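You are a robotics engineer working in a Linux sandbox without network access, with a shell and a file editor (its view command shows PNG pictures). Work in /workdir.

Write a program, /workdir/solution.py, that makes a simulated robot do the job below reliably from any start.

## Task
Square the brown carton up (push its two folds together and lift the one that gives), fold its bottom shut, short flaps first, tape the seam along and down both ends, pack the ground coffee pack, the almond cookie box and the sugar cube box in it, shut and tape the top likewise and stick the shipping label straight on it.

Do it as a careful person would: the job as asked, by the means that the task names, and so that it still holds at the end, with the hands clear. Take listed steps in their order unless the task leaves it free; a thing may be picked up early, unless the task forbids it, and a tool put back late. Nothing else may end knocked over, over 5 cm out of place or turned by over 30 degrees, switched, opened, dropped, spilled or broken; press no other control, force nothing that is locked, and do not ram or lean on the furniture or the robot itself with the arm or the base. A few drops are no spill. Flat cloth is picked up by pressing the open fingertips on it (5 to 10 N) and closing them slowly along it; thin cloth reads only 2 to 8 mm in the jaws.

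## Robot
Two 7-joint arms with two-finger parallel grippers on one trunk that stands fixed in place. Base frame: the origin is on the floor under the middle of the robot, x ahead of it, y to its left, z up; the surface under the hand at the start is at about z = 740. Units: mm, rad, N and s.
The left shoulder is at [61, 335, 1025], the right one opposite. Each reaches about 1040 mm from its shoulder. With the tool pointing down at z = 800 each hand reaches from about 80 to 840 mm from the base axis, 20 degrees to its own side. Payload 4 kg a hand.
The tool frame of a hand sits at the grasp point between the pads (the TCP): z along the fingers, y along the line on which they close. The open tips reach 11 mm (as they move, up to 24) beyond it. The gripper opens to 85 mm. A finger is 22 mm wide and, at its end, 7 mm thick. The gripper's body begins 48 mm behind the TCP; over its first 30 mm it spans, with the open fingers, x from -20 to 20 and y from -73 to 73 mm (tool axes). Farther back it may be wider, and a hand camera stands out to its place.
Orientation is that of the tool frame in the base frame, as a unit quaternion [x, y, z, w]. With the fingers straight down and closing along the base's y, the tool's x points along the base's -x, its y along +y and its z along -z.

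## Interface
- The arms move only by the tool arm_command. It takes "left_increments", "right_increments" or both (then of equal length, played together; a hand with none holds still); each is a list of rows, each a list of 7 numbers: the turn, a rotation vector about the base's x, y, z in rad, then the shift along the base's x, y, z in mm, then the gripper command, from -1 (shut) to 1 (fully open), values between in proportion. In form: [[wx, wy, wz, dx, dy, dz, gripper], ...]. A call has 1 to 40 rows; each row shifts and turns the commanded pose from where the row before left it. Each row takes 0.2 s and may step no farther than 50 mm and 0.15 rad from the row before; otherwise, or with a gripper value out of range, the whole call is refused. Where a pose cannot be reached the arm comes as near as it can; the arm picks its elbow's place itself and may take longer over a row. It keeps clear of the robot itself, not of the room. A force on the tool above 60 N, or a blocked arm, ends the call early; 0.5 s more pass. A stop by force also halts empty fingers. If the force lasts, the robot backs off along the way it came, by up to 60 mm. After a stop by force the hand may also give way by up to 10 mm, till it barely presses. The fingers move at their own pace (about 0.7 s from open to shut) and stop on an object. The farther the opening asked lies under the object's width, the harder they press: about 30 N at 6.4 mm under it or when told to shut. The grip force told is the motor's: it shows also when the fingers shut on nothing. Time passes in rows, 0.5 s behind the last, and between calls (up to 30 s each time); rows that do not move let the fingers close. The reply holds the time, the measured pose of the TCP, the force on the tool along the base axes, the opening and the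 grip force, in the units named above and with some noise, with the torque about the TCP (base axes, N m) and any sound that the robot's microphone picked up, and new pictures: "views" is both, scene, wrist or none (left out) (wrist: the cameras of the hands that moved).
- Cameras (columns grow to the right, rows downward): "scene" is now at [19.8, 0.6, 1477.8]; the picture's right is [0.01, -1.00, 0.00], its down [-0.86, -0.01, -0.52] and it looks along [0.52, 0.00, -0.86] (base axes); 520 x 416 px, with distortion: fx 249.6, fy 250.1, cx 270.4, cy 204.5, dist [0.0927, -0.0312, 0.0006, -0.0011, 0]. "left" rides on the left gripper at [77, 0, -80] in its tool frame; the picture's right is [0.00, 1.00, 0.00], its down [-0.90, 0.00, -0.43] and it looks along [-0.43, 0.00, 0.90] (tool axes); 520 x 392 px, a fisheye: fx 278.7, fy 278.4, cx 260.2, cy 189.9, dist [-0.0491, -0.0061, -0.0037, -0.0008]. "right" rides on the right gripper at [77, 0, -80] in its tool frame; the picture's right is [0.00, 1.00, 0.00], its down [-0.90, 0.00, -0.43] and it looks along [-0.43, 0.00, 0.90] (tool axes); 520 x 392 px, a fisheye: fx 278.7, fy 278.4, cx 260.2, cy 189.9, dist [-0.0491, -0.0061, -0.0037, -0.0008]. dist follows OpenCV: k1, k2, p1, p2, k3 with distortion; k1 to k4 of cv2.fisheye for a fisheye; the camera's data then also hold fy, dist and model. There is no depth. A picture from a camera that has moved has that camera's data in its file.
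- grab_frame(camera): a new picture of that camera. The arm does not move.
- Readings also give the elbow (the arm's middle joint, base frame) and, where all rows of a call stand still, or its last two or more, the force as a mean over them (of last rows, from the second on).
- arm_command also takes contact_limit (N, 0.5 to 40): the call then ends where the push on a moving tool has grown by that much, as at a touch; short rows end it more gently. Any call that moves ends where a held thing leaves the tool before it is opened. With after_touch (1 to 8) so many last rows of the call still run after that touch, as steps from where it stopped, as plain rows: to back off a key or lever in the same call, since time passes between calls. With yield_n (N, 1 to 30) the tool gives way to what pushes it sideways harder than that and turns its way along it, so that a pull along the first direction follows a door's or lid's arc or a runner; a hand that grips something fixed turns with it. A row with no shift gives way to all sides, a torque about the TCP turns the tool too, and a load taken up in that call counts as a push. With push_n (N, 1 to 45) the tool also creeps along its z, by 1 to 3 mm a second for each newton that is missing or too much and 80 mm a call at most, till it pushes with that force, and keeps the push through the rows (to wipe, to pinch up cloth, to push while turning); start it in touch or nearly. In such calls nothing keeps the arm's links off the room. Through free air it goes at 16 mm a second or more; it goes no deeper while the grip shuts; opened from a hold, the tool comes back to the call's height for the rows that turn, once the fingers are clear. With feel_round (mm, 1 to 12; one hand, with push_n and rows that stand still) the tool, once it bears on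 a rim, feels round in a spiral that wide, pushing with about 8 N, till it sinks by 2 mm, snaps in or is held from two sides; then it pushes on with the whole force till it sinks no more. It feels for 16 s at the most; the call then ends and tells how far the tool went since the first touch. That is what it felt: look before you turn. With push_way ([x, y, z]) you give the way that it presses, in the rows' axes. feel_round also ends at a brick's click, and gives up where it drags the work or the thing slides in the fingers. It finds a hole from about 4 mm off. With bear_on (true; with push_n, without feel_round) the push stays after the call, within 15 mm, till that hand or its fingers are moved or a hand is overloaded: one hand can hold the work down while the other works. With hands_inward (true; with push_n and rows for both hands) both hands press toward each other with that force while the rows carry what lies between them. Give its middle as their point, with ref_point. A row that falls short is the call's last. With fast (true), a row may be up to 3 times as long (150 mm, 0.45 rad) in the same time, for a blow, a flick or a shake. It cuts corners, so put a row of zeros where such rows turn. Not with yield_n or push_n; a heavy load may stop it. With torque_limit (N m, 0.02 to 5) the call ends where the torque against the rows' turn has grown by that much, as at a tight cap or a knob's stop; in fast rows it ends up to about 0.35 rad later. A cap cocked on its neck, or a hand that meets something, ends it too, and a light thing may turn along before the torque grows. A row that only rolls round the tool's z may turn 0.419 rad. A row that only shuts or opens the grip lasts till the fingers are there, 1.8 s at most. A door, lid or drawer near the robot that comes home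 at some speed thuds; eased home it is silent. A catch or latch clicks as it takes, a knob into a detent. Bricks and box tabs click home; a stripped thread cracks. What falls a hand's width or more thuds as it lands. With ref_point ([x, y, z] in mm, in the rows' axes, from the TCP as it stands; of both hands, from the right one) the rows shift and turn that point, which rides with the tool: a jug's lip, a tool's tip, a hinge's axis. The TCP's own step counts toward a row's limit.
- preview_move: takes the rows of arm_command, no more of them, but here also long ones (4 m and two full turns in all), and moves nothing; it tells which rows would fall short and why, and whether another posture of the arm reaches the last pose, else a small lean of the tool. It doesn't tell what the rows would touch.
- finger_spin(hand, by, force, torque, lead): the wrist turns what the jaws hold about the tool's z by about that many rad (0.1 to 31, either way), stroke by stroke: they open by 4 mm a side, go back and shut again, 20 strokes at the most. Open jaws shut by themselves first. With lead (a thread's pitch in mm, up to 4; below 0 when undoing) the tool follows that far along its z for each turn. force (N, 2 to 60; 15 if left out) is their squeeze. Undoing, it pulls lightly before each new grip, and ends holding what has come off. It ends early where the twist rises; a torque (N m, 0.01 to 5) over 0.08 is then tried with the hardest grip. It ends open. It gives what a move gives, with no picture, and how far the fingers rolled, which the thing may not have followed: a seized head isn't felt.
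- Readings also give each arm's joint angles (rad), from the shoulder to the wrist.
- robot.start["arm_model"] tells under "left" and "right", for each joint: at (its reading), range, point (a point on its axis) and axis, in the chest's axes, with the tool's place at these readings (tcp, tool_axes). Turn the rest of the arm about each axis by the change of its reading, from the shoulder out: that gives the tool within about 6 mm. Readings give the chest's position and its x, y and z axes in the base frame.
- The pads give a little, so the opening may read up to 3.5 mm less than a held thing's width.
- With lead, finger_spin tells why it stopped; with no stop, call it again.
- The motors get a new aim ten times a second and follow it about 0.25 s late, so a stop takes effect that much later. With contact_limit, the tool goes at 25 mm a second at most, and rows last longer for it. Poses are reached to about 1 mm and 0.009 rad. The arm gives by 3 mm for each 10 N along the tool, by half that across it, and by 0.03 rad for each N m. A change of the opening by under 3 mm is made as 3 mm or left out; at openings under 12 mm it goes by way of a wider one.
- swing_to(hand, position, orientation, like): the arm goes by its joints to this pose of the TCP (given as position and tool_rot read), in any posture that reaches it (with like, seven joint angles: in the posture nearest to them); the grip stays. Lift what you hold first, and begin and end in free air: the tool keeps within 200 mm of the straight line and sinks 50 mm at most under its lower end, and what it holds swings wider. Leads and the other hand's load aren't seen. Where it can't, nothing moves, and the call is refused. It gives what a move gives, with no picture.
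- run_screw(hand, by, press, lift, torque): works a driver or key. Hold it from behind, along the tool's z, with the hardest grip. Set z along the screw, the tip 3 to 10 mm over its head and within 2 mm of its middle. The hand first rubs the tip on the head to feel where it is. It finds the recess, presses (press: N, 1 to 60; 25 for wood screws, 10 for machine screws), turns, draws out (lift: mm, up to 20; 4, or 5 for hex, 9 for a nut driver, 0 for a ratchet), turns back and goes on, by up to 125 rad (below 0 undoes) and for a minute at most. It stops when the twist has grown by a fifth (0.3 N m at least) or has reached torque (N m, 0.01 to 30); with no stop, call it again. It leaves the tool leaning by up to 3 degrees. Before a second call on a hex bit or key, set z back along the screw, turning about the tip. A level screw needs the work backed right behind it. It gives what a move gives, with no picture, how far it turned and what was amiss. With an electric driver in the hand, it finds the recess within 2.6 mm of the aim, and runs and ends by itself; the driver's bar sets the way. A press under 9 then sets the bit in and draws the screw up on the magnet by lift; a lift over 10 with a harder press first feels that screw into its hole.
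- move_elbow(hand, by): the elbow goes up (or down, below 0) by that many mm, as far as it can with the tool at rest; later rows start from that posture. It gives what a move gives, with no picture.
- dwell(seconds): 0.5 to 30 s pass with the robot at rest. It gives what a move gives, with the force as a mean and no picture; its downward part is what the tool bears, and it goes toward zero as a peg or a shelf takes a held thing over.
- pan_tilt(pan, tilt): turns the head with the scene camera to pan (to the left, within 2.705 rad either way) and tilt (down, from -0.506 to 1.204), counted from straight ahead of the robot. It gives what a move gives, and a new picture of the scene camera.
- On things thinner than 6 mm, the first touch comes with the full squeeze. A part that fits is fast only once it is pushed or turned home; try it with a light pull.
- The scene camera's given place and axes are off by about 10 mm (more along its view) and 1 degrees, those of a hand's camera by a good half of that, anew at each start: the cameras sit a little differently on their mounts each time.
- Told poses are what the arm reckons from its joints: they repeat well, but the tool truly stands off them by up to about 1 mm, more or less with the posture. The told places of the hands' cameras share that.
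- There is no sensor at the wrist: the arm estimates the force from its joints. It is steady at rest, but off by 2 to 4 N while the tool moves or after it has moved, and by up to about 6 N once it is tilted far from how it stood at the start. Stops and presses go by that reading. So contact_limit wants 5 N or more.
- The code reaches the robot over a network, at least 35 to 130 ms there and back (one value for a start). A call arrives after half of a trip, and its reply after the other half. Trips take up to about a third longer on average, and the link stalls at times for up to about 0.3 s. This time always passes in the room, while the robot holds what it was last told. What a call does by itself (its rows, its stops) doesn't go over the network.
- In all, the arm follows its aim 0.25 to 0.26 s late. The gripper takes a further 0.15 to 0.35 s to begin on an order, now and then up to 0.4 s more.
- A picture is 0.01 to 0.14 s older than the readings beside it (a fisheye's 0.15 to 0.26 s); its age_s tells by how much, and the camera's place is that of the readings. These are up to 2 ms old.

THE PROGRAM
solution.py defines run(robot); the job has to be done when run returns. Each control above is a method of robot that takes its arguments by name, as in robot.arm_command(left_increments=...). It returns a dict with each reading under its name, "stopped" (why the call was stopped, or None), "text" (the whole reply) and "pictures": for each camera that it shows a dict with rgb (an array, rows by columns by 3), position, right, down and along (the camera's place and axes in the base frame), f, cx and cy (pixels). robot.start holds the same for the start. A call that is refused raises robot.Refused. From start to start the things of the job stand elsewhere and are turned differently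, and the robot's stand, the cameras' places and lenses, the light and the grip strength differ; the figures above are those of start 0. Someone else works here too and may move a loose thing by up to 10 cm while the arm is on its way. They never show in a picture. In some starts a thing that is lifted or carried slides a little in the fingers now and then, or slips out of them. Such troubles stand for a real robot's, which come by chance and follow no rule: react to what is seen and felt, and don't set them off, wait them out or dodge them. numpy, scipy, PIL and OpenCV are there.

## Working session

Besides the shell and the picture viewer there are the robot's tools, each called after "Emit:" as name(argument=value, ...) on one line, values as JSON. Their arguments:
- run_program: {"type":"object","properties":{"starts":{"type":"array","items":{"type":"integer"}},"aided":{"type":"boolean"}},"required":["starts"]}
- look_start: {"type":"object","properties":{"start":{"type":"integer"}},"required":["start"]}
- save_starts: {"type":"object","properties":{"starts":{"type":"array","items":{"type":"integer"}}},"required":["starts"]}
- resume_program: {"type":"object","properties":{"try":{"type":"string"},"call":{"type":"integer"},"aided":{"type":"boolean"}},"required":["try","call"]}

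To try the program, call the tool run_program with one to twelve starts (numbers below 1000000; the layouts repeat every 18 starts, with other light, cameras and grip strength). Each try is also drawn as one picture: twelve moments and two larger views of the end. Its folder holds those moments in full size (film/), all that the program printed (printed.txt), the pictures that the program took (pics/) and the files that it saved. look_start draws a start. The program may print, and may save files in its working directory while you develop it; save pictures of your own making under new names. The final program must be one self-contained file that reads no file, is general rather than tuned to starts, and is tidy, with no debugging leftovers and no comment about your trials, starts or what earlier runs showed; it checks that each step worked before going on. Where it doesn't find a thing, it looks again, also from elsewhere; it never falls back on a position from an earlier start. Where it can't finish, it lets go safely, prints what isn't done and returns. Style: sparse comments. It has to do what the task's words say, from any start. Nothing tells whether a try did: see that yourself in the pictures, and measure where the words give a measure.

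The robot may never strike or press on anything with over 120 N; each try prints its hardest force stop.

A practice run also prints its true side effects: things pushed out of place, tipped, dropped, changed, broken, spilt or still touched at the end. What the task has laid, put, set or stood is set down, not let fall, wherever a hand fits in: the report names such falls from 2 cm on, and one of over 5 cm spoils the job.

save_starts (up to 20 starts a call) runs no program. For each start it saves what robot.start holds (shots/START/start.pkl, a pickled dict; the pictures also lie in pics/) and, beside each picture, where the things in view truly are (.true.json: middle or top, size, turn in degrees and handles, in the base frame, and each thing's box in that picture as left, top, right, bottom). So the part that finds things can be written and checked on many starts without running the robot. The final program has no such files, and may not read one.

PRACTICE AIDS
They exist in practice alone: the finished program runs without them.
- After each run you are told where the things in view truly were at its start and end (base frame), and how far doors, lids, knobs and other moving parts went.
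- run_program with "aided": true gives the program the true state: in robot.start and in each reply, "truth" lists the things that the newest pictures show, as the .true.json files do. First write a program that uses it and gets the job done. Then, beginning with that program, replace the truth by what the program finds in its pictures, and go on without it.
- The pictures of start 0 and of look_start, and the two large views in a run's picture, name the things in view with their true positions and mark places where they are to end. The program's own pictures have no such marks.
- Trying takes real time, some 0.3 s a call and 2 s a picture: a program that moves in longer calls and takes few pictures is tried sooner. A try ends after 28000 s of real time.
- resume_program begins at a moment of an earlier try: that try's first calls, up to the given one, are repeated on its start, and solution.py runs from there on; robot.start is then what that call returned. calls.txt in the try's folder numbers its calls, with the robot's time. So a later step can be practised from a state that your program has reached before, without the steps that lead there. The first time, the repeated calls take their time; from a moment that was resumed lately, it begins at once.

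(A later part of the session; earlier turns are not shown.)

```bash
cd /workdir && cat src/00_base.py src/20_bot.py src/30_shapes.py
```

```text
"""Sets up a flat carton, tapes its bottom, packs three goods, tapes its top and labels it. Units: mm, degrees, N."""
import contextlib
import copy
import itertools
import math
import re

import cv2
import numpy as np
from scipy.optimize import least_squares, minimize
from scipy.spatial import ConvexHull
from scipy.spatial.transform import Rotation as Rot

X, Y, Z = np.eye(3)
HANDS = ("left", "right")
SIDE, OTHER = {"left": 1, "right": -1}, {"left": "right", "right": "left"}
SHOULDER = {h: np.array([61.0, 335 * s, 1025]) for h, s in SIDE.items()}
TABLE, SAFE, STRETCH = 740.0, 1030.0, 732.0


class Trouble(Exception):
    """A step didn't work."""


class Slipped(Trouble):
    """The held thing left the hand."""


class Short(Trouble):
    """The arm fell short of a pose."""


def vec(*a):
    return np.array(a, float)


def norm(v):
    return float(np.linalg.norm(v))


def unit(v):
    return np.asarray(v, float) / norm(v)


def cosd(a):
    return math.cos(math.radians(a))


def sind(a):
    return math.sin(math.radians(a))


def wrap(a, period=360):
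    return (a + period / 2) % period - period / 2


def rot(axis, deg):
    return Rot.from_rotvec(unit(axis) * math.radians(deg)).as_matrix()


def turn_between(a, b):
    return Rot.from_matrix(b @ a.T).as_rotvec()


class Place:
    """A pose on the table."""

    def __init__(self, x, y, yaw):
        c, s = cosd(yaw), sind(yaw)
        self.yaw, self.c, self.R = wrap(yaw), vec(x, y, TABLE), np.array([[c, -s, 0], [s, c, 0], [0, 0, 1]])
        self.e1, self.e2 = self.R[:, 0], self.R[:, 1]

    def at(self, a, b, z=0):
        return self.c + self.R @ (a, b, z)

    def put(self, points):
        return self.c + np.asarray(points, float) @ self.R.T

    def local(self, points):
        return (np.asarray(points, float) - self.c) @ self.R

    def moved(self, a, b, turn=0):
        return Place(*self.at(a, b)[:2], self.yaw + turn)

    def toward(self, other, k):
        return Place(*(self.c + (other.c - self.c) * k)[:2], self.yaw + wrap(other.yaw - self.yaw) * k)


def tool(z, x):
    """Tool axes with the fingers along z and the camera's side towards x."""
    z = unit(z)
    x = unit(np.asarray(x, float) - z * np.dot(x, z))
    return np.column_stack([x, np.cross(z, x), z])


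def tip(opening):
    """How far the fingertips reach beyond the TCP."""
    return math.sqrt(57.5**2 - (opening / 2 - 5.5)**2) - 33


def tips_at(R, point, opening, edge=0):
    """The pose (place, axes, opening) that has the fingertips' middle, or their edge along the tool's x, at point."""
    return np.asarray(point, float) - R @ (edge, 0, tip(opening)), R, opening


def touching(R, point, n, opening):
    """The pose in which the fingertips, pushing along n, just touch the plane through point."""
    return tips_at(R, point - n * (11 * abs(R[:, 0] @ n) + (opening / 2 + 7) * abs(R[:, 1] @ n)), opening)


def within_reach(h, point, R):
    """The axes R of a hand that points down, leaned towards its shoulder as far as it must to reach point."""
    way = (point - SHOULDER[h]) * (1, 1, 0)
    most = math.sqrt(680**2 - (point[2] - 755)**2)
    return rot(np.cross(way, Z), np.clip((norm(way) - most) / 4.5, 0, 40)) @ R


def reaching(h, pose):
    return pose[0], within_reach(h, pose[0], pose[1]), pose[2]


def shifted(pose, d):
    return (pose[0] + d, *pose[1:])


def wrist(h, pose):
    """The wrist's place, seen from the shoulder."""
    return pose[0] - pose[1][:, 2] * 310 - SHOULDER[h]


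def first_within(h, poses, least, most):
    """The first of the poses that has the wrist that far from the shoulder, else the last."""
    return next((pose for pose in poses if least < norm(wrist(h, pose)) < most), poses[-1])


def raised(h, pose, z):
    """The pose lifted to that height, and drawn towards the shoulder if the arm is too short for it."""
    if pose[0][2] >= z:
        return pose
    pose = shifted(pose, Z * (z - pose[0][2]))
    way, up = wrist(h, pose) * (1, 1, 0), wrist(h, pose)[2]
    return shifted(pose, -unit(way) * max(0, norm(way) - math.sqrt(720**2 - up**2)))


FORWARD = tool(-Z, X)


def roll_of(h, R):
    """How a hand is rolled: 0 with its camera ahead, 90 with it outward, -180 with it towards the robot."""
    axis = np.cross(R[:, 2], -Z)
    x = R[:, 0] if norm(axis) < 1e-6 else rot(axis, math.degrees(math.atan2(norm(axis), -R[2, 2]))) @ R[:, 0]
    return wrap(SIDE[h] * math.degrees(math.atan2(x[1], x[0])) + 40) - 40


def rolled(h, roll):
    return rot(Z, SIDE[h] * roll) @ FORWARD


class Bot:
    """Moves the hands along paths of poses (place, axes, opening) and keeps the last readings."""

    def __init__(self, robot):
        self.robot = robot
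        self.arm = {h: Arm(robot.start, h) for h in HANDS}
        self.p, self.R, self.q, self.force, self.width, self.aim = {}, {}, {}, {}, {}, {}
        self.heard = ""
        self.read(robot.start)
        self.grip = dict(self.width)

    def read(self, reply, loaded=()):
        """The hands in loaded keep their commanded pose, which a load may bend them away from."""
        self.last = reply
        self.heard += str(reply.get("heard", ""))
        for h in HANDS:
            self.p[h], self.R[h] = vec(*reply[h + "_position"]), Rot.from_quat(reply[h + "_tool_rot"]).as_matrix()
            self.q[h], self.width[h] = vec(*reply[h + "_joint angles"]), reply[h + "_grip_width"]
            self.force[h] = vec(*reply.get(h + "_mean force", reply[h + "_wrist_force"]))
            if h not in loaded:
                self.aim[h] = (self.p[h], self.R[h])

    def pose(self, h):
        return (*self.aim[h], self.grip[h])

    def give(self):
        """How far the thing between the hands holds them apart, beyond what was commanded."""
        return norm(self.p["left"] - self.p["right"]) - norm(self.aim["left"][0] - self.aim["right"][0])

    def rows(self, paths, step, turn):
        """The pose of each row, the hands passing their paths' poses at the same time."""
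        out = {h: [self.pose(h)] for h in paths}
        for k in range(max(map(len, paths.values()))):
            legs = {}
            for h, path in paths.items():
                (p, R, _), (p1, R1, opening) = out[h][-1], path[min(k, len(path) - 1)]
                legs[h] = (p, R, p1 - p, turn_between(R, R1), opening)
            n = math.ceil(max(max(norm(d) / step, norm(a) / turn, 0.5) for _, _, d, a, _ in legs.values()))
            for h, (p, R, d, a, opening) in legs.items():
                out[h] += [(p + d * i / n, cv2.Rodrigues(a * i / n)[0] @ R, opening) for i in range(1, n + 1)]
        return {h: v[1:] for h, v in out.items()}

    def play(self, paths, step=49.0, turn=0.149, settle=0, touch=None, carrying=False, strict=True):
        """Plays the paths together. With touch (N), tells whether they ended early on a touch."""
        todo = {h: v + v[-1:] * settle for h, v in self.rows(paths, step, turn).items()}
        while any(todo.values()):
            args = {"contact_limit": touch} if touch else {}
            for h, v in todo.items():
                args[h + "_increments"] = [[*map(float, turn_between(a[1], b[1])), *map(float, b[0] - a[0]), float(np.clip(b[2] / 42.5 - 1, -1, 1))]
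                                           for a, b in zip([self.aim[h]] + v, v[:40])]
            reply = self.robot.arm_command(**args)
            stop, short = reply["stopped"] or "", "out of reach" in reply["text"]
            row = re.search(r"row (\d+)", stop)
            n = min(int(row[1]) if row else 40, len(v))
            for h, v in todo.items():
                self.aim[h], self.grip[h] = v[n - 1][:2], v[n - 1][2]
            self.read(reply, () if stop else [h for h in HANDS if not (short and h in todo)])
            dbg_call(self)
            if "left the tool" in stop:
                if carrying is True or carrying and carrying + " hand" in stop:
                    raise Slipped("the held thing slipped out")
            elif "changed by" in stop:
                return True
            elif stop:
                raise Trouble("a hand ran into something")
            elif short and strict and any(norm(self.p[h] - v[n - 1][0]) > 12 or norm(turn_between(self.R[h], v[n - 1][1])) > 0.12 for h, v in todo.items()):
                raise Short("a pose is out of reach")
            todo = self.rows({h: v[n - 1:] for h, v in todo.items()}, 49.9, 0.1499) if stop or short and n < len(v) else {h: v[n:] for h, v in todo.items()}
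        return False

    def go(self, h, *poses, **how):
        return self.play({h: poses}, **how)

    def both(self, path, **how):
        return self.play({h: path(h) for h in HANDS}, **how)

    def shift(self, h, d, **how):
        return self.go(h, shifted(self.pose(h), d), **how)

    def jaws(self, h, opening, settle=4):
        self.go(h, (*self.aim[h], opening), settle=settle)
        return self.width[h]

    def route(self, h, path, height, wide):
        """A way through the free air to a path, nearer to the shoulder or farther from it if need be, and the ease of both."""
        up, over = raised(h, self.pose(h), height), raised(h, path[0], height)
        a, b = roll_of(h, up[1]), roll_of(h, over[1])
        half = cv2.Rodrigues(turn_between(up[1], over[1]) / 2)[0] @ up[1] if abs(a - b) < 100 else rolled(h, (a + b) / 2)
        mid = (up[0] + over[0]) / 2 + Y * SIDE[h] * wide * (abs(a - b) > 60)
        ways = []
        for pull in (0, 80, -80, 160, -160):
            way = [up, (mid + unit((SHOULDER[h] - mid) * (1, 1, 0)) * pull, half, over[2]), over]
            ways.append((self.arm[h].follow(self.q[h], way + list(path)), way))
            if ways[-1][0] >= 0.15:
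                break
        return max(ways, key=lambda w: w[0])

    def swing(self, h, pose, q):
        """Goes to a pose by the joints, by way of a place near the shoulder if the straight way is refused; tells whether it got there."""
        def to(p, R, like):
            try:
                self.read(self.robot.swing_to(hand=h, position=p.tolist(), orientation=Rot.from_matrix(R).as_quat().tolist(), like=like.tolist()), [OTHER[h]])
                dbg_call(self)
                return True
            except self.robot.Refused:
                dbg("   REFUSED")
                return False
        there = self.arm[h].inverse(*pose[:2], q, 80)[0]
        if to(*pose[:2], there):
            return True
        near = vec(430, SIDE[h] * max(330, SIDE[h] * self.p[OTHER[h]][1] + 280), SAFE + 70)
        ways = [(np.abs(way - there).max(), R, way) for R in (FORWARD, rolled(h, -60)) for way in self.arm[h].postures(near, R)]
        return to(near, *min(ways, key=lambda w: w[0])[1:]) and to(*pose[:2], there)

    def travel(self, paths, height=SAFE, again=False, **how):
        """Brings each hand through the free air to the first pose of its path, in a posture that suits the whole path."""
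        routes, swings, high = {}, {}, max(SAFE, height) + 60
        for h, path in paths.items():
            now, routes[h] = self.route(h, path, height, 60 * (len(paths) > 1))
            now *= 0.3 if self.q[h][5] < 0 < now and not how.get("carrying") else 1
            if now < (0.06 if how.get("carrying") else 0.15) or again:
                up, _, over = routes[h]
                ease, q = self.arm[h].best([over, *path], self.q[h])
                dbg("   posture", h, "%.2f -> %.2f" % (now, ease), q)
                if ease > (-1 if again else now + 0.03):
                    if again or self.arm[h].follow(self.q[h], routes[h]) < 0.05 or q[5] * self.q[h][5] < 0:
                        routes[h], over = [raised(h, up, high)], raised(h, over, high)
                    swings[h] = (over, q)
        try:
            if swings:
                self.play({h: routes[h][:1] for h in paths}, **{**how, "strict": False})
                for h in sorted(paths, key=lambda h: -norm(paths[h][0][0] - self.p[OTHER[h]])):
                    if routes[h][1:]:
                        self.go(h, *routes[h][1:], **how)
                    if h in swings and not self.swing(h, *swings[h]):
                        self.go(h, *self.route(h, paths[h], height, 0)[1], **how)
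            self.play({h: ([] if swings else routes[h]) + [paths[h][0]] for h in paths}, **how)
        except Short:
            dbg("   SHORT in travel")
            if again:
                raise
            self.travel(paths, height, True, **how)
        self.aim.update({h: (self.p[h], self.R[h]) for h in paths})

    def wait(self, seconds):
        self.read(self.robot.dwell(seconds=seconds), HANDS)


def block(a0, a1, b0, b1, z0, z1):
    return vec(*itertools.product((a0, a1), (b0, b1), (z0, z1)))


def drum(a, b, r, z0, z1, n=16):
    return vec(*[(a + r * cosd(t), b + r * sind(t), z) for t in np.arange(n) * 360 / n for z in (z0, z1)])


GOODS = {"ground coffee pack": (115, 58, 40), "almond cookie box": (110, 52, 38), "sugar cube box": (85, 55, 30)}
BULK = {
    "flat carton": [block(-100, 241, -121, 121, 0, 10)],
    "tape gun": [drum(33, 10, 56, 0, 58, 8), block(60, 154, -63, -15, 0, 58), block(-153, -20, -29, -5, 0, 50)],
    "label": [block(-25, 86, -60, 60, 0, 77), block(-51, 0, -30, 30, 70, 77)],
    "leaflet": [np.vstack([block(0, 193, -210, 210, 0, 25), block(180, 193, -210, 210, 0, 265)])],
    "open carton": [np.vstack([block(-104, 104, -74, 74, 0, 178), block(-104, 104, -128, 128, 150, 165)])],
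    **{name: [block(-a / 2, a / 2, -b / 2, b / 2, 0, c)] for name, (a, b, c) in GOODS.items()},
}


def middle(name, place):
    return place.at(70 * (name == "flat carton"), 0)


def outline(a0, a1, b0, b1, z, spacing=25):
    a, b = (np.linspace(lo, hi, int((hi - lo) / spacing) + 2) for lo, hi in ((a0, a1), (b0, b1)))
    return vec(*[(i, j, z) for i in a for j in (b0, b1)], *[(i, j, z) for j in b[1:-1] for i in (a0, a1)])


def filled(a0, a1, b0, b1, z, spacing=25):
    a, b = (np.linspace(lo, hi, int((hi - lo) / spacing) + 2) for lo, hi in ((a0, a1), (b0, b1)))
    return vec(*itertools.product(a, b, [z]))


def footprint(size, z=12):
    return filled(-size[0] / 2, size[0] / 2, -size[1] / 2, size[1] / 2, z)


def hand_points(pose):
    """Points on the hand's hull: fingers, knuckles, camera and wrist."""
    p, R, opening = pose
    w = opening / 2
    cuts = ((0, -11, 11, w + 7), (30, -11, 11, w + 12), (35, -20, 20, w + 17), (60, -20, 20, min(73, w + 40)), (95, -20, 20, min(73, w + 61)),
            (105, -58, 97, 22), (145, -58, 97, 22), (145, -45, 45, 45), (215, -45, 45, 45), (285, -45, 45, 45))
    points = np.vstack([outline(x0, x1, -y, y, tip(opening) - back, 45) for back, x0, x1, y in cuts])
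    return p + points @ R.T


class Room:
    """The things on the table, as obstacles."""

    def __init__(self, places):
        self.planes = [ConvexHull(place.put(part)).equations for name, place in places.items() for part in BULK[name]]

    def gap(self, points):
        """The least distance of each set of points (the last but one axis) from the things."""
        return np.min([(points @ e[:, :3].T + e[:, 3]).max(-1).min(-1) for e in self.planes], 0)


def ground(places):
    """A function for how deep points lie within the part of the table that the things show to be there."""
    feet = [place.put(block(-60, 200, -50, 50, 0, 0) if name == "flat carton" else np.vstack(BULK[name])) for name, place in places.items()]
    e = ConvexHull(np.vstack(feet)[:, :2]).equations
    return lambda points: -(points[..., :2] @ e[:, :2].T + e[:, 2]).max(-1)
```

```bash
cd /workdir && cat src/44_eyes.py src/42_looks.py
```

```text
class Eyes:
    """Finds things in the cameras' pictures. Where a thing isn't seen, the answer is None."""

    def __init__(self, bot):
        self.bot = bot
        self.error, self.cast = {"scene": np.zeros(6)}, {}
        self.samples = {h: [View(bot.last["pictures"][h])] for h in HANDS}
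        self.overview, self.rough = None, {}

    def grab(self, cam):
        reply = self.bot.robot.grab_frame(camera=cam)
        dbg_truth(reply, dbg_tag(), cam, self.bot)
        return View(reply["pictures"][cam])

    def calibrate(self, h, view):
        """Learns from the first few pictures of the open hand how its camera sits and how it shows colours."""
        if len(self.samples[h]) < 5 and self.bot.width[h] > 84:
            self.samples[h].append(view)
            self.error[h] = mount_error(self.samples[h])
            self.cast[h] = colour_cast(self.samples[h])
            dbg("   mount", h, self.error[h], self.cast[h])

    def view(self, cam):
        view = self.grab(cam)
        if cam in HANDS:
            self.calibrate(cam, view)
        if cam not in self.cast:
            self.cast[cam] = colour_cast([view])
        return view.mounted(self.error[cam]).classify(self.cast[cam], self.bot.width.get(cam))

    def sightings(self, view, name):
        """Where on the table the head's camera seems to see a thing."""
        centre, reach = (vec(900, -200, 0), 350) if name == "leaflet" else (vec(720, -150, 0), 520)
        return [place for agreement, place in locate([view], LOOKS[name], candidates(view, LOOKS[name], centre, reach, YAWS[name])) if agreement > 0.3]

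    def survey(self):
        for h in HANDS:
            self.view(h)
        self.overview = self.view("scene")
        self.rough = {name: place for name in LOOKS for place in self.sightings(self.overview, name)[:1]}
        return dict(self.rough)

    def align(self, places):
        """Corrects the head's camera by the places that the hands' cameras found, and gives the leaflet's place as it then shows."""
        pairs = [(middle(n, self.rough[n]), middle(n, p)) for n, p in places.items() if n in self.rough and n != "leaflet"]
        rough, exact = np.moveaxis(vec(*pairs) + Z * 25, 1, 0)
        pixels = self.overview.project(rough)

        def misfit(error):
            return np.append((self.overview.mounted(error).project(exact) - pixels) / 0.7, error / (8, 8, 15, 1, 1, 1))
        self.error["scene"] = least_squares(misfit, np.zeros(6), loss="cauchy", f_scale=2).x
        dbg("   scene", self.error["scene"], "%.1f" % np.abs(misfit(self.error["scene"])[:-6]).max())
        return next(iter(self.sightings(self.overview.mounted(self.error["scene"]), "leaflet")), None)

    def cloth(self, points):
        """The share of the points on the table at which the head's camera saw the red of the napkin."""
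        return float((self.overview.mounted(self.error["scene"]).sample(points, self.overview.maps["red"]) > 0).mean())

    def search(self, name):
        """Yields the sightings of a thing as the head looks this way and that."""
        for pan, tilt in ((0, 1.03), (-0.5, 0.9), (0.5, 0.9), (0, 0.7)):
            self.bot.read(self.bot.robot.pan_tilt(pan=pan, tilt=tilt), HANDS)
            yield from self.sightings(self.view("scene"), name)[:2]

    def find(self, name, guess, cams):
        """The place of a thing that lies within a good hand's width of the guess."""
        views, parts = [self.view(cam) for cam in cams], LOOKS[name]
        agreement, place = locate(views, parts, [guess, *(c for view in views for c in candidates(view, parts, guess.c, 130, YAWS[name]))])[0]
        dbg_found(self.bot, name, place, agreement)
        if name in GOODS:
            place = place.moved(0, 0, 180 * round((guess.yaw - place.yaw) / 180))
        return place if agreement > (0.2 if name in GOODS else 0.45) else None

    def carton(self, cam, guess, looks, *free, least=0.45):
        """The carton's place; looks makes its parts from the free numbers, each given as (usual value, spread)."""
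        view, (values, spreads) = self.view(cam), np.reshape(free, (-1, 2)).T

        def fit(g):
            return match([view], lambda x: placed(looks(*x[4:]), Place(*x[:3]), x[3]), (*g.c[:2], g.yaw, 0, *values), (8, 8, 4, 2, *spreads), 50)[:2]
        x, agreement = fit(guess)
        if agreement < max(least, 0.65):
            others = map(fit, candidates(view, looks(*values), guess.c, 120, guess.yaw + np.arange(-30, 31, 10)))
            x, agreement = max([(x, agreement + 0.05), *others], key=lambda f: f[1])
        dbg_carton(self.bot, guess, x, agreement)
        return Place(*x[:3]) if agreement > least else None

    def fallen(self, guess, shut):
        """The place of the carton, its bottom shut or not, after a slip, and whether it lies on a short wall."""
        view, fits = self.view("right"), []
        for lying in (True, False):
            parts = fallen_looks(lying, shut)
            fits.append((*locate([view], parts, candidates(view, parts, guess.c, 160, guess.yaw + np.arange(-50, 51, 10)))[0], lying))
        dbg("   fallen", [("%.2f %.0f %.0f %.0f" % (a, *p.c[:2], p.yaw), lying) for a, p, lying in fits])
        agreement, place, lying = max(fits, key=lambda f: f[0])
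        dbg_carton(self.bot, guess, (*place.c[:2], place.yaw), agreement)
        return (place, lying) if agreement > 0.65 else None

    def slip(self, h, name):
        """How far one of the goods has slid lengthwise in the hand (tool axes), and how much lower it hangs."""
        view, size = self.view(h), GOODS[name]
        p, R, _ = grasp_pose(Place(0, 0, 0), size)
        centre = Z * size[2] / 2

        def shape(x):
            moved = [(kind, weight, (points - centre) @ rot(Y, x[3]).T + x[:3] + centre + Z * TABLE) for kind, weight, points in LOOKS[name][1:]]
            return [(kind, weight, view.tcp + (points - p) @ R @ view.tool.T) for kind, weight, points in moved]
        x, agreement, _ = match([view], shape, (0, 0, 0, 0), (8, 1, 3, 5))
        dbg_held(self.bot, h, name, x, agreement)
        return (x[0] * R[0], max(0, size[0] / 2 * abs(sind(x[3])) - x[2])) if agreement > 0.3 else None

    def packed(self, h, name, box):
        """Tells whether the colour of one of the goods shows inside the carton."""
        view = self.view(h)
        area = (view.sample(box.put(filled(-95, 95, -65, 65, 55, 4)), view.maps[COLOUR[name]]) > 0).mean() * 190 * 130
        dbg("   packed %s %.0f" % (name, area))
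        return area > 1200

    def taped(self, box, top):
        """Tells whether tape, which has more colour than the card, lies all along the seam under the right hand's camera."""
        view = self.view("right")
        u, w, _ = view.hues()
        on, *beside = (view.sample(box.put(np.linspace((-90, b, top), (90, b, top), 19)), u + w) for b in (0, -45, 45))
        dbg("   taped", np.percentile(on - np.mean(beside, 0), (0, 20, 50)))
        return np.percentile(on - np.mean(beside, 0), 20) > 0.12

    def label(self, guess, z):
        """The place of the label, which is about z over the table, under the right hand's camera."""
        agreement, place = locate([self.view("right")], label_looks(z), [guess])[0]
        dbg_found(self.bot, "label", place, agreement)
        return place if agreement > 0.5 and norm(place.c - guess.c) < 45 else None

    def gun(self):
        gun, sharpness = gun_in_hand(self.view("right"))
        dbg_gun(self.bot, gun, sharpness)
        return gun if sharpness > 0.55 else None


def halo(kind, size, z, middle=0, width=20):
    return kind, -0.5, block(middle - size[0] / 2 - width, middle + size[0] / 2 + width, -size[1] / 2 - width, size[1] / 2 + width, z, z)


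def on_leaflet(weight, up, across, height, width):
    return "ink", weight, vec(*[(13 + 0.45 * t, b, 0.89 * t) for t in (up - height / 2, up + height / 2) for b in (across - width / 2, across + width / 2)])


def goods_looks(kind, a, b, c):
    body = block(-a / 2, a / 2, -b / 2, b / 2, 0, c)
    return [halo(kind, (a, b), c / 2), (kind, 0.5, body), (kind, 2, body[1::2]), (kind, 0.6, block(7 - a / 2, a / 2 - 7, 7 - b / 2, b / 2 - 7, c, c))]


COLOUR = dict(zip(GOODS, ("red", "yellow", "blue")))
LOOKS = {
    "flat carton": [halo("brown", (341, 241), 5, 70.5), ("brown", 1, block(-99, 240, -120.5, 120.5, 2, 10)),
                    *(("ink", 6, block(37, 42, 52 * s, 120 * s, 11, 11)) for s in (1, -1))],
    "tape gun": [("red", 1, block(-152, -26, -27.5, -6.5, 14, 44)), ("orange", 1, drum(36, 10, 54, 5, 53, 24)), ("red", 1, drum(36, 10, 37, 54, 54, 24))],
    "label": [halo("black", (110, 120), 15, 30), ("black", 1, block(-25, 85, -60, 60, 0, 18)), ("black", 1, block(-15, 39, -45, 45, 0, 72)),
              ("any", 0, block(-15, 39, -45, 45, 75, 75)), ("white", 1, block(-50, 50, -29, 29, 75, 75))],
    "leaflet": [*(on_leaflet(-0.5, up, 0, 85, 410) for up in (47, 132, 217)), *(on_leaflet(1, 217, b, 55, 48) for b in (150, 50, -50, -150)),
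                *(on_leaflet(1, 132, b, 50, 66) for b in (150, 50, -50)), *(on_leaflet(1, 47, b, 55, 85) for b in (100, -100))],
    **{name: goods_looks(COLOUR[name], *size) for name, size in GOODS.items()},
}
YAWS = {"flat carton": range(-150, 21, 10), "tape gun": range(0, 360, 10), "label": range(-72, 73, 8), "leaflet": range(-72, 73, 8),
        **{name: range(0, 180, 10) for name in GOODS}}


def tube_looks(lean=8):
    """The squared carton lying on a short wall; it leans to the left."""
    walls = block(-121, 121, -73, 73, 0, 208 * cosd(lean))
    return [halo("brown", (242, 146 + 208 * sind(lean)), 200), ("brown", 1, walls + np.outer(walls[:, 2] - 103, Y * sind(lean)))]


def open_looks(rim, far, near, splay, skew):
    """The open carton; its short flaps stand out by the angles far and near, its long ones by splay, give or take skew."""
    parts = [("brown", 1, block(-104, 104, -74, 74, rim - 60, rim - 2))]
    for out, angle in zip((X, -X, Y, -Y), (far, near, splay + skew, splay - skew)):
        half, away, z = (68, 102, rim - 4) if out[0] else (99, 72, rim)
        axes = np.array([np.cross(Z, out), out * cosd(angle) - Z * sind(angle), Z * cosd(angle) + out * sind(angle)])
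        parts.append(("brown", 1, block(-half, half, -2, 2, 0, 70) @ axes + out * away + Z * z))
    return parts


def open_shape(rim, short, splay):
    """What a fit of the open carton needs if its flaps stand out by about those angles."""
    return lambda *angles: open_looks(rim, *angles), (short, 3 - short / 10), (short, 3 - short / 10), (splay, 3 + abs(splay) / 3), (0, 3)


def shut_looks(top, taped):
    """The shut carton; its seam is a dark line or lies under tape."""
    seam = ("orange", 0.5, block(-104, 104, -24, 24, top, top)) if taped else ("ink", 8, block(-98, 98, -0.8, 0.8, top, top))
    return [halo("brown", (208, 148), top, 0, 12), ("any", 0, block(-108, 108, -78, 78, 0, top - 60)), ("brown", 1, block(-104, 104, -74, 74, top - 90, top)), seam]


def fallen_looks(lying, shut):
    """The carton with straight flaps; the table shows through it if it stands and isn't shut."""
    if lying and not shut:
        return tube_looks()
    (near, far), top = ((-55, 121), 208) if lying else ((-104, 104), 176 if shut else 242)
    parts = [halo("brown", (far - near, 148), top, (far + near) / 2), ("brown", 1, block(near, far, -74, 74, 0, top))]
    return parts if shut else parts + [("any", 0, block(-104, 104, -74, 74, 0, 0)), ("brown", -2, block(-70, 70, -45, 45, 0, 0))]


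def label_looks(z):
    return [halo("paper", (100, 58), z, 0, 10), ("paper", 1, block(-50, 50, -29, 29, z, z))]


def placed(parts, place, shear=0):
    return [(kind, weight, place.put(points + np.outer(points[:, 1], X * sind(shear)))) for kind, weight, points in parts]


def match(views, shape, start, steps, margin=30):
    """Refines the numbers in start till the parts shape(numbers) suit the views; gives them, the agreement (up to 1) and the score."""
    start, steps = np.asarray(start, float), np.asarray(steps, float)
    around = (np.vstack([points for _, _, points in shape(start)])[:, None] + margin * block(-1, 1, -1, 1, 0, 0)).reshape(-1, 3)

    def score(x, least=-1):
        parts = [part for part in shape(x) if part[1] >= least]
        return np.sum([sight.score(parts) for sight in sights], 0)
    x = start
    for coarse in (3, 1):
        sights = [Sight(view, around, coarse) for view in views]
        stiff = 3e-4 * score(start)[1]
        x = climb(lambda x: score(x)[0] - stiff * (((x - start) / steps)**2).sum(), x, steps * coarse / 3)
    total, seen, whole = np.transpose([score(x), score(x, 0)])
    agreement, of_body = total / np.maximum(seen, 0.4 * whole / len(views) + 1)
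    return x, min(agreement, 2 * of_body), total[0] / (whole[0] + 1)


def candidates(view, parts, centre, reach, yaws):
    """The few places around centre at which the parts, as seen from above, suit a view best."""
    grid = centre * (1, 1, 0) + Z * TABLE + np.moveaxis(np.mgrid[-reach - 250:reach + 251:5, -reach - 250:reach + 251:5, :1], 0, -1)[:, :, 0]
    plans = [view.sample(grid + Z * (points[:, 2].mean() + points[:, 2].max()) / 2, view.maps[kind]) * weight for kind, weight, points in parts]
    half, found = int(max(np.hypot(*points[:, :2].T).max() for _, _, points in parts) / 5) + 1, []
    for yaw in yaws:
        stencil = np.zeros((2 * half + 1,) * 2, np.uint8)
        for k, (_, _, points) in enumerate(parts):
            paint(stencil, (points @ rot(Z, yaw).T)[:, 1::-1] / 5 + half, k + 1)
        score = sum(cv2.filter2D(plan, -1, np.float32(stencil == k + 1), borderType=cv2.BORDER_CONSTANT) for k, plan in enumerate(plans))[50:-50, 50:-50]
        i, j = np.unravel_index(score.argmax(), score.shape)
        found.append((-score[i, j], Place(*grid[50 + i, 50 + j, :2], yaw)))
    out = []
    for _, place in sorted(found, key=lambda f: f[0]):
        if all(norm(place.c - p.c) > 40 or abs(wrap(place.yaw - p.yaw)) > 35 for p in out):
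            out.append(place)
    return out[:3]


def locate(views, parts, guesses):
    """The fits (agreement, place) of the parts near the guesses, the best first."""
    fits = [match(views, lambda x: placed(parts, Place(*x)), (*g.c[:2], g.yaw), (8, 8, 4)) for g in guesses]
    return [(agreement, Place(*x)) for x, agreement, _ in sorted(fits, key=lambda f: -f[2])]


def gun_in_hand(view):
    """How the gun sits in the hand, from the circles on its roll, and how sharp they are."""
    log = np.log(cv2.GaussianBlur(view.rgb.astype(np.float32), (0, 0), 0.8) + 6)
    circle = vec(*[(cosd(t), sind(t), 0) for t in range(0, 360, 5)])
    radii, heights = vec(14.1, 36.2, 38.7, 54.3)[:, None, None], vec(3.9, 0, 0, 0)[:, None, None]
    rings = (("red", 28, 1), ("red", 35, 1), ("orange", 41, 1), ("orange", 46, 1), ("orange", 52, 1), ("orange", 57, -0.5))

    def world(x, points):
        return view.tcp + (x[:3] + points @ Gun(droop=x[3]).R) @ view.tool.T

    def colours(x):
        return sum(view.sample(world(x, circle * r), view.maps[kind]).mean() * w for kind, r, w in rings)

    def sharpness(x, width):
        points = world(x, np.array([circle * (radii + w) + Z * heights for w in (-width, width)]))
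        inside, outside = view.sample(points.reshape(2, -1, 3), log).reshape(2, 4, -1, 3)
        seen = view.sample(points.reshape(2, -1, 3), view.maps["any"]).min(0).reshape(4, -1) > 0.99
        step = np.vstack([(outside - inside)[:3].sum(-1) * [[-1], [-1], [1]], np.abs(outside - inside)[3].sum(-1)])
        return float(((np.tanh(step / 0.7) * seen).sum(1) / np.maximum(seen.sum(1), 25)).mean())
    fits = []
    for droop in (2, 13, 24, 35):
        x = max(itertools.product(range(48, 105, 5), [-27], range(-40, 61, 5)), key=lambda x: colours(vec(*x, droop)))
        x = climb(lambda x: colours(vec(*x, droop)), x, (3, 2, 3), (1,))
        fits.append(climb(lambda x: sharpness(x, 1.2), (*x, droop), (2, 1.5, 2, 3)))
    x = max(fits, key=lambda x: sharpness(x, 1.2))
    x = climb(lambda x: sharpness(x, 0.5), x, (0.5, 0.5, 0.5, 1.5))
    return Gun(vec(36.3, 10, 25.5) - Gun(droop=x[3]).R @ x[:3], x[3]), sharpness(x, 0.8)
```

```bash
cd /workdir && cat src/50_paths.py; cat src/40_cam.py
```

```text
STAND_HOLD, FLIP_HOLD = ((52, 0), 35, 1), ((0, 18), 45, 2)
MIDDLE = {0: 55, 90: 104, 180: 121}
RIM_UP, RIM_DOWN, FLOOR, SHOVE, SPLAY = 106, 172, 8, 165, 60


def press_pose(h, flat, turn, z):
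    """Shut fingertips over the flat carton, the two hands side by side on a line turned against its length."""
    line = flat.moved(70, 0, turn)
    point = line.at(-90 * SIDE[h], 0, z)
    return touching(within_reach(h, point * (1, 1, 0) + Z * 860, tool(-Z, line.e2)), point, -Z, 0)


def lifter_axes(flat, angle):
    return rot(flat.e2, -np.interp(angle, (40, 85), (0, 20))) @ tool(-Z, flat.e1)


def lifter_pose(flat, angle, reach=193, back=0):
    """The left fingertips at the rim of the front wall, which stands at that angle on its hinge."""
    return tips_at(lifter_axes(flat, angle), flat.at(100 - back - reach * cosd(angle), 0, 3.2 + reach * sind(angle)), 50, 11)


def blocker_pose(flat, lean, gap, back=0):
    """The right fingertips behind the right fold; at the least lean their edge is level with its crease."""
    R = tool(-Z * cosd(lean) - flat.e1 * sind(lean), -flat.e1)
    return tips_at(R, flat.at(240 - back + gap, 0, 2.3 + 22 * sind(lean)), 50, 11)


def opening_paths(flat):
    """Both hands from the folds to where the front wall stands upright; the carton slides to the left meanwhile."""
    left, right = [], []
    for a in (0, 3, 6, 10, *range(15, 90, 5), 89):
        k = np.clip((a - 25) / 55, 0, 1)
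        left.append(lifter_pose(flat, a, np.interp(a, (70, 89), (193, 195.5)), SHOVE * k))
        right.append(blocker_pose(flat, 17 + 29 * k, -5 + 7 * k, SHOVE * k))
    for a, gap in ((94, 6), (99, 14), (103, 26), (105, 45)):
        left.append(lifter_pose(flat, a, 195.5 + (a - 89) * 0.3, SHOVE))
        right.append(blocker_pose(flat, 46, gap, SHOVE))
    right += [shifted(right[-1], flat.e1 * a + Z * z) for a, z in ((35, 30), (75, 130), (85, 225))]
    return {"left": left + left[-1:] * 3, "right": right}


def bending_pose(flat, angle, lift=0):
    """The right fingertips on the top wall of the tube, close to its left fold."""
    along = np.interp(angle, (105, 114, 122, 129), (121, 128, 128, 120)) - SHOVE - 200 * cosd(angle)
    return tips_at(tool(-Z - flat.e1 * 1.6, -flat.e1), flat.at(along, 0, 6.5 + lift + 200 * sind(angle)), 50, -11)


def clamp_pose(h, box, z, roll, gap, hold, most, firm):
    """A hand flat on a long wall. The carton's middle is z over the table; roll is 0 upright, 90 lying, 180 bottom up.
    hold is the hands' place across the carton and towards its top, most how steeply they come down on it when it stands."""
    inward, up, slope = -SIDE[h] * box.e2, Z * cosd(roll) + box.e1 * sind(roll), most * cosd(roll)
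    grip = box.at(0, 0, z) + np.cross(up, box.e2) * hold[0] + up * hold[1]
    edge = math.copysign(11, slope)
    gap *= max(firm, 1 + 3 * sind(slope)**2) if gap < 0 else 1
    return tips_at(tool(inward * cosd(slope) - up * sind(slope), up), grip + up * edge - inward * (74 + gap), 60, edge)


def standing_path(h, tube, roll, spot, gap):
    path = [clamp_pose(h, tube, z, roll, gap, *STAND_HOLD) for z in (MIDDLE[roll], 210)]
    return path + [clamp_pose(h, tube.toward(spot, k * k), 210, roll + (180 - roll) * k, gap, *STAND_HOLD) for k in np.linspace(0, 1, 13)[1:]]


def flipping_path(h, box, roll, spot, gap):
    """The carton is turned over in the air before the robot, where both wrists have room."""
    air = Place(450, -130, 3)
    path = [clamp_pose(h, box, z, roll, gap, *FLIP_HOLD) for z in (MIDDLE[roll], 215)]
    for k in np.linspace(0, 1, 25)[1:]:
        there = min(1, 3.5 * k, 3.5 * (1 - k))
        path.append(clamp_pose(h, (box if k < 0.5 else spot).toward(air, there), 215 + 30 * there, roll - roll * k, gap, *FLIP_HOLD))
    return path


def moving_path(h, box, spot, gap):
    return [clamp_pose(h, box.toward(spot, k), MIDDLE[0] + lift, 0, gap, *FLIP_HOLD) for k, lift in ((0, 0), (0, 12), (0.5, 12))]


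class Flap:
    """A hand's poses on a flap that it bends by some angle from upright, away from out. The hand leans to its own side."""

    def __init__(self, h, box, hinge, out, opening, reach, leans):
        self.side, self.across, self.hinge, self.out, self.opening, self.reach, self.leans = SIDE[h], box.e2, hinge, out, opening, reach, leans

    def pose(self, angle, lift=0):
        R = tool(-Z - self.across * self.side * np.interp(angle, (-45, 15), self.leans), -self.across)
        n, along = -Z * sind(angle) - self.out * cosd(angle), Z * cosd(angle) - self.out * sind(angle)
        return touching(R, self.hinge + along * self.reach - n * (4 + lift), n, self.opening)

    def approach(self, splay):
        """The way to the outer face of a flap that stands out by up to splay."""
        pose = self.pose(-splay, 18 - splay / 6)
        return [shifted(pose, self.out * splay * 0.45 + Z * 70), shifted(pose, self.out * splay * 0.45), pose]


def short_flaps(box, rim):
    return {h: Flap(h, box, box.at(-100 * s, -8 * s, rim - 4), -box.e1 * s, 0, 46, (0.38, 0.38)) for h, s in SIDE.items()}


def long_flaps(box, rim):
    return {h: Flap(h, box, box.at(0, 70 * s, rim), box.e2 * s, 60, 50, (0.75, 1.2)) for h, s in SIDE.items()}


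def spread_flaps(box, rim):
    return {h: Flap(h, box, box.at(0, 74 * s, rim), -box.e2 * s, 30, 48, (0.4, 0.4)) for h, s in SIDE.items()}


def holding_pose(box, rim, lift):
    """The open right hand along the carton, one finger on each short flap."""
    return tips_at(tool(-Z, -box.e2), box.at(0, -38, rim - 24 + lift), 85)


def span_pose(box, rim):
    """The open left hand across the seam, one finger on each long flap."""
    leaned = [tool(box.e1 * slope - Z, -box.e1) for slope in np.linspace(0, 0.25, 6)]
    return first_within("left", [touching(R, box.at(-50, 0, rim + 4), -Z, 85) for R in leaned], 0, 712)


def span_approach(box, rim):
    span = span_pose(box, rim)
    return [reaching("left", (span[0] + Z * 85 + box.e2 * 40, tool(-Z, -box.e1 - box.e2), 85)), reaching("left", shifted(span, Z * 55))]


def side_pose(box, rim):
    """The left hand on the left rim of the shut carton, clear of the seam."""
    return tips_at(tool(-Z - box.e2 * 0.9, -box.e2), box.at(0, 60, rim + 11), 85)


ROLLER, ROLLER_END, TAIL = vec(141, -50, 0), 113.5, 46
GUN_GRIP, FAR_LEAN, NEAR_LEAN = vec(-43, -17, 1), -12, -56


class Gun:
    """The tape gun as the right hand holds it: the TCP's place and axes in the gun's frame."""

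    def __init__(self, p=GUN_GRIP, droop=0):
        self.p, self.droop, self.R = p, droop, rot(Y, -droop) @ FORWARD

    def pose(self, box, a, z, lean, b=0):
        """The hand's pose with the roller at that place of the carton; lean 0 is nose down, below 0 nose ahead."""
        nose, back = -Z * cosd(lean) - box.e1 * sind(lean), box.e1 * cosd(lean) - Z * sind(lean)
        A = np.column_stack([nose, back, np.cross(nose, back)])
        return box.at(a, b, z) + A @ (self.p - ROLLER), A @ self.R, 0

    def slewed(self, pose):
        """The pose, turned about the roller by the few degrees that may be needed to keep the wrist off the shoulder."""
        roller = self.roller(*pose[:2])
        turns = [rot(Z, a) for a in np.linspace(0, 5, 21)]
        return first_within("right", [(roller + turn @ (pose[0] - roller), turn @ pose[1], 0) for turn in turns], 250, math.inf)

    def roller(self, p, R):
        return p + R @ self.R.T @ (ROLLER - self.p)

    def course(self, box, top, lean):
        """The outline of the whole run, from beside the far wall to the cut."""
        marks = ((135, top + 70, -25, -100), (140, top + 20, -25), (140, top - TAIL, lean), (112, top - TAIL, lean), (112, top + 8, lean),
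                 (0, top + 8, lean), (-117, top, NEAR_LEAN), (-110, top - TAIL, NEAR_LEAN), (-110, top - TAIL, -38), (-135, top - TAIL, -38), (-135, top - 30, -30, -120))
        return [self.pose(box, *m) for m in marks]


def label_poses(label, goal, top):
    """The left hand, its fingers dipping a little, beside the label's free end, on it, and holding it just over the goal."""
    d = rot(Z, -72) @ X
    R, corner = tool(d, np.cross(Z, d)), -39 * X - 12 * d
    on = tips_at(label.R @ R @ rot(X, 8), label.put(corner + Z * 75), 30)
    return shifted(on, label.R @ d * -44), on, tips_at(goal.R @ R @ rot(X, 15), goal.put(corner + Z * (top + 10)), 0)


def dipped(pose, lift, angle):
    """A level hand's pose, lifted and with its fingers turned down."""
    return pose[0] + Z * lift, pose[1] @ rot(X, angle), pose[2]


def label_path(label, box):
    beside, on, lay = label_poses(label, box.moved(0, 38), RIM_UP + 4)
    return [dipped(beside, 145, 27), dipped(beside, 50, 6), beside, on, dipped(on, 125, 27), dipped(lay, 80, 20), lay, shifted(lay, -box.e1 * 40)]


def overlook_pose(box, top):
    """The right hand with its camera straight over the carton."""
    R = tool(-Z + box.e1 * 0.2, box.e1)
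    return box.at(25, 0, top + 235) - R @ LENS, R, 85


def peering_pose(h, point, height):
    """A hand at that height that points at a thing, leaning away from its shoulder as far as it must."""
    way = unit((point - SHOULDER[h]) * (1, 1, 0))
    return first_within(h, [(point + (Z - way * slope) * (height - point[2]), tool(way * slope - Z, X), 85) for slope in np.linspace(0, 1.2, 13)], 0, 690)


def grasp_pose(place, size, lift=0):
    """A hand on one of the goods, leaning so that its camera and its back stand out equally far."""
    R = tool(-Z + place.e1 * 0.17, place.e1)
    return (*tips_at(R, place.at(3, 0, size[2] - 22 + lift), size[1])[:2], size[1] + 18)


def drag_pose(R, place, size, lift):
    """Shut fingertips over one of the goods; all but the last bit of their way down runs along the fingers."""
    return touching(R, place.at(0, 0, size[2] + lift) + R[:, 2] * (1, 1, 0) / R[2, 2] * np.clip(lift - 15, 0, 100), -Z, 0)


def stow_pose(box, size, along, level):
    """A hand with one of the goods in the carton, leaning away from the nearer end."""
    place = box.moved(along, 0, -90)
    p, R, opening = grasp_pose(place, size)
    lean, middle = rot(box.e2, -along / 3), place.at(0, 0, size[2] / 2)
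    return middle + lean @ (p - middle) + Z * (level + size[1] / 2 * sind(abs(along) / 3)), lean @ R, opening


LENS, LENS_AXES = vec(77, 0, -80), tool((-0.43, 0, 0.9027), Y)


def climb(score, x, steps, sizes=(1, 0.3)):
    """Where the score is greatest near x."""
    x = np.asarray(x, float)
    for size in sizes:
        simplex = x + size * np.vstack([0 * x, np.diag(steps)])
        x = minimize(lambda v: -score(v), x, method="Nelder-Mead", options={"initial_simplex": simplex, "xatol": 0.1, "fatol": np.inf}).x
    return x


def paint(canvas, uv, value=1):
    cv2.fillConvexPoly(canvas, cv2.convexHull(np.round(np.clip(uv, -3e4, 3e4) * 16).astype(np.int32)), value, cv2.LINE_8, 4)


class View:
    """A picture with the camera that took it."""

    def __init__(self, pic):
        self.rgb = np.asarray(pic["rgb"])
        self.eye = vec(*pic["position"])
        self.axes = Rot.from_matrix(np.column_stack([pic["right"], pic["down"], pic["along"]])).as_matrix()
        self.f, self.c = vec(pic["f"], pic.get("fy", pic["f"])), vec(pic["cx"], pic["cy"])
        self.k, self.fisheye = np.append(pic.get("dist", []), np.zeros(5)), pic.get("model") == "fisheye"
        self.tool = self.axes @ LENS_AXES.T
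        self.tcp = self.eye - self.tool @ LENS
        self.maps = {}

    def mounted(self, error):
        """The view with its camera shifted (mm) and turned about the fingertips (degrees), both in its own axes."""
        view, pivot = copy.copy(self), (vec(0, 0, 8) - LENS) @ LENS_AXES
        view.axes = self.axes @ cv2.Rodrigues(np.radians(error[3:]))[0]
        view.eye = self.eye + self.axes @ (error[:3] + pivot) - view.axes @ pivot
        return view

    def project(self, points):
        x, y, z = np.moveaxis((points - self.eye) @ self.axes, -1, 0)
        k = self.k
        if self.fisheye:
            r = np.maximum(np.hypot(x, y), 1e-9)
            t = np.minimum(np.arctan2(r, z), 1.5)
            s = t * (1 + t**2 * (k[0] + t**2 * (k[1] + t**2 * (k[2] + t**2 * k[3])))) / r
            return np.stack([x * s, y * s], -1) * self.f + self.c
        x, y = x / np.maximum(z, 1e-3), y / np.maximum(z, 1e-3)
        r = np.minimum(x * x + y * y, 2.6)
        s = 1 + r * (k[0] + r * (k[1] + r * k[4]))
        return np.stack([x * s + 2 * k[2] * x * y + k[3] * (r + 2 * x * x), y * s + k[2] * (r + 2 * y * y) + 2 * k[3] * x * y], -1) * self.f + self.c

    def sample(self, points, image):
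        uv = np.atleast_2d(self.project(points).astype(np.float32).T).T
        return cv2.remap(image, uv[..., 0], uv[..., 1], cv2.INTER_LINEAR).reshape(points.shape[:-1] + image.shape[2:])

    def hues(self, cast=(0, 0)):
        """Red over green, green over blue and the brightness, as logarithms; a channel that is saturated counts as the brightest."""
        log = np.log(cv2.GaussianBlur(self.rgb.astype(np.float32), (0, 0), 0.7) + 6)
        balanced = log + np.float32([-cast[0], 0, cast[1]])
        light = balanced.max(2, keepdims=True)
        r, g, b = (balanced + (light - balanced) * np.clip((log - 5.49) / 0.06, 0, 1)).transpose(2, 0, 1)
        return r - g, g - b, np.minimum(light[..., 0] + 0.06, log.max(2))

    def classify(self, cast, opening=None):
        """Maps that tell from -1 to 1 whether a pixel is of a kind; they are 0 where the hand's own fingers are."""
        u, w, light = self.hues(cast)
        least, chroma = np.minimum.reduce, np.hypot(u, w)
        ink = cv2.morphologyEx(light, cv2.MORPH_BLACKHAT, np.ones((21, 21), np.uint8))
        maps = {"red": (u - 1.2 * np.abs(w) - 0.12) / 0.1, "yellow": least([w - 1.7 * u - 0.1, w - np.interp(light, (4.7, 5.3), (0.62, 0.27))]) / 0.1, "blue": (-u - w - 0.22) / 0.12,
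                "orange": least([(u + w - 0.66) / 0.1, (w - 0.7 * u) / 0.08, (3 * u - w) / 0.08]),
                "brown": least([(u - 0.095) / 0.04, (w - 0.11) / 0.06, (w - 0.6 * u) / 0.05, (2.6 * u - w) / 0.05]),
                "black": least([(4.6 - light) / 0.25, (0.3 - chroma) / 0.1]), "white": least([(light - 5.1) / 0.2, (0.18 - chroma) / 0.06]),
                "paper": least([(light + ink - 4.75) / 0.2, (0.21 - chroma) / 0.06]), "ink": (ink - 0.3) / 0.2, "any": 1 + 0 * u}
        for kind in ("red", "yellow", "blue"):
            maps[kind] = np.maximum(maps[kind], np.clip((light - 5.25) / 0.2, 0, 0.7) - 1)
        seen = np.ones(u.shape, np.float32)
        if self.fisheye:
            seen[np.hypot(*(np.indices(u.shape).T - self.c[::-1]).T) > 262] = 0
            for part in finger_parts(opening):
                paint(seen, self.project(self.tcp + part @ self.tool.T), 0)
        self.maps = {kind: np.clip(m, -1, 1) * seen for kind, m in maps.items()}
        return self


def colour_cast(views):
    """The hue in which a camera shows the steel table, which is the coldest large surface in the work area."""
    table = Place(0, 0, 0).put(filled(380, 850, -450, 100, 0, 6))
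    samples = np.vstack([view.sample(table, np.dstack(view.hues())) for view in views])
    hues = samples[(samples[:, 2] > 4.4) & (samples[:, 2] < 5.48), :2]
    if len(hues) < 50:
        return vec(0.06, 0.09)
    grey = hues.sum(1) <= np.percentile(hues.sum(1), 35)
    for _ in range(3):
        grey = (np.abs(hues - np.median(hues[grey], 0)) < (0.11, 0.13)).all(1)
    return np.median(hues[grey], 0)


def finger_parts(opening):
    w, z = opening / 2, tip(opening)
    pad = np.vstack([block(-13, 11, w - 0.7, w + 8, z - 42, z - 1), block(-10, 8, w, w + 14, z - 42, z - 5)])
    link = np.vstack([block(-15, 15, w + 2, w + 36, z - 52, z - 41), block(-17, 17, 0, min(72, w + 60), -75, -68)])
    return [part * (1, s, 1) for part in (pad, link) for s in (1, -1)]


def mount_error(views):
    """How a hand's camera sits off its told place, from the outline of the open fingertips."""
    view, bright = views[0], np.max([v.rgb.max(2) for v in views], 0).astype(np.float32)
    edges = (((10, 44.5, 8.8), (10, 49, 8.8), Z), ((10, 50.3, 7), (10, 50.3, 2), Y), ((6, 42.1, 9), (-8, 42.4, 9), -Y), ((-12, 43.5, 5), (-12, 43.4, -16), -Y))
    rim = np.vstack([np.linspace(a, b, 10) * (1, s, 1) for a, b, _ in edges for s in (1, -1)]) @ view.tool.T + view.tcp
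    out = np.repeat([n * (1, s, 1) for _, _, n in edges for s in (1, -1)], 10, 0) @ view.tool.T

    def error(x):
        return vec(*x[:3], 0, 0, x[3])

    def contrast(x, width):
        outside, inside = view.mounted(error(x)).sample(np.array([rim + out * width, rim - out * width]), bright)
        return float(np.tanh((outside - inside) / 120).mean())
    x = max(itertools.product(*[range(-18, 19, 3)] * 3, [0]), key=lambda x: contrast(x, 2.5))
    for width in (2, 1, 0.5):
        x = climb(lambda x: contrast(x, width), x, (1.5, 1.5, 1.5, 0.7))
    return error(x)


class Sight:
    """A view's maps around some points, redrawn as a plain pinhole picture, in which convex parts can be tried."""

    def __init__(self, view, points, coarse=1):
        self.eye, self.axes = view.eye, tool(points.mean(0) - view.eye, view.axes[:, 0])
        self.f, self.corner = view.f[0] / coarse, 0
        uv = np.clip(self.project(points), -1.6 * self.f, 1.6 * self.f)
        self.corner, self.size = uv.min(0), np.ptp(uv, axis=0).astype(int) + 2
        pixels = (np.indices(self.size).T + self.corner) / self.f
        rays = self.eye + np.dstack([pixels, np.ones(self.size[::-1])]) @ self.axes.T
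        uv = view.project(rays).astype(np.float32)
        self.maps = {kind: cv2.remap(cv2.blur(m, (coarse | 1,) * 2), uv, None, cv2.INTER_LINEAR) for kind, m in view.maps.items()}

    def project(self, points):
        q = (points - self.eye) @ self.axes
        return q[:, :2] / np.maximum(q[:, 2:], 1) * self.f - self.corner

    def score(self, parts):
        """How well the parts (kind, weight, points), the later before the earlier, agree with the picture; their area in view; their whole area."""
        shapes = [self.project(points) for _, _, points in parts]
        uv = np.vstack(shapes)
        (a, b), (c, d) = np.clip(uv.min(0), 0, self.size - 1).astype(int), np.clip(uv.max(0) + 2, 1, self.size).astype(int)
        canvas = np.zeros((d - b, c - a), np.uint8)
        for k, uv in enumerate(shapes):
            paint(canvas, uv - (a, b), k + 1)
        sums = np.zeros(3)
        for k, (kind, weight, _) in enumerate(parts):
            own = canvas == k + 1
            sums += weight * self.maps[kind][b:d, a:c][own].sum(), abs(weight) * self.maps["any"][b:d, a:c][own].sum(), abs(weight) * own.sum()
        return sums
```

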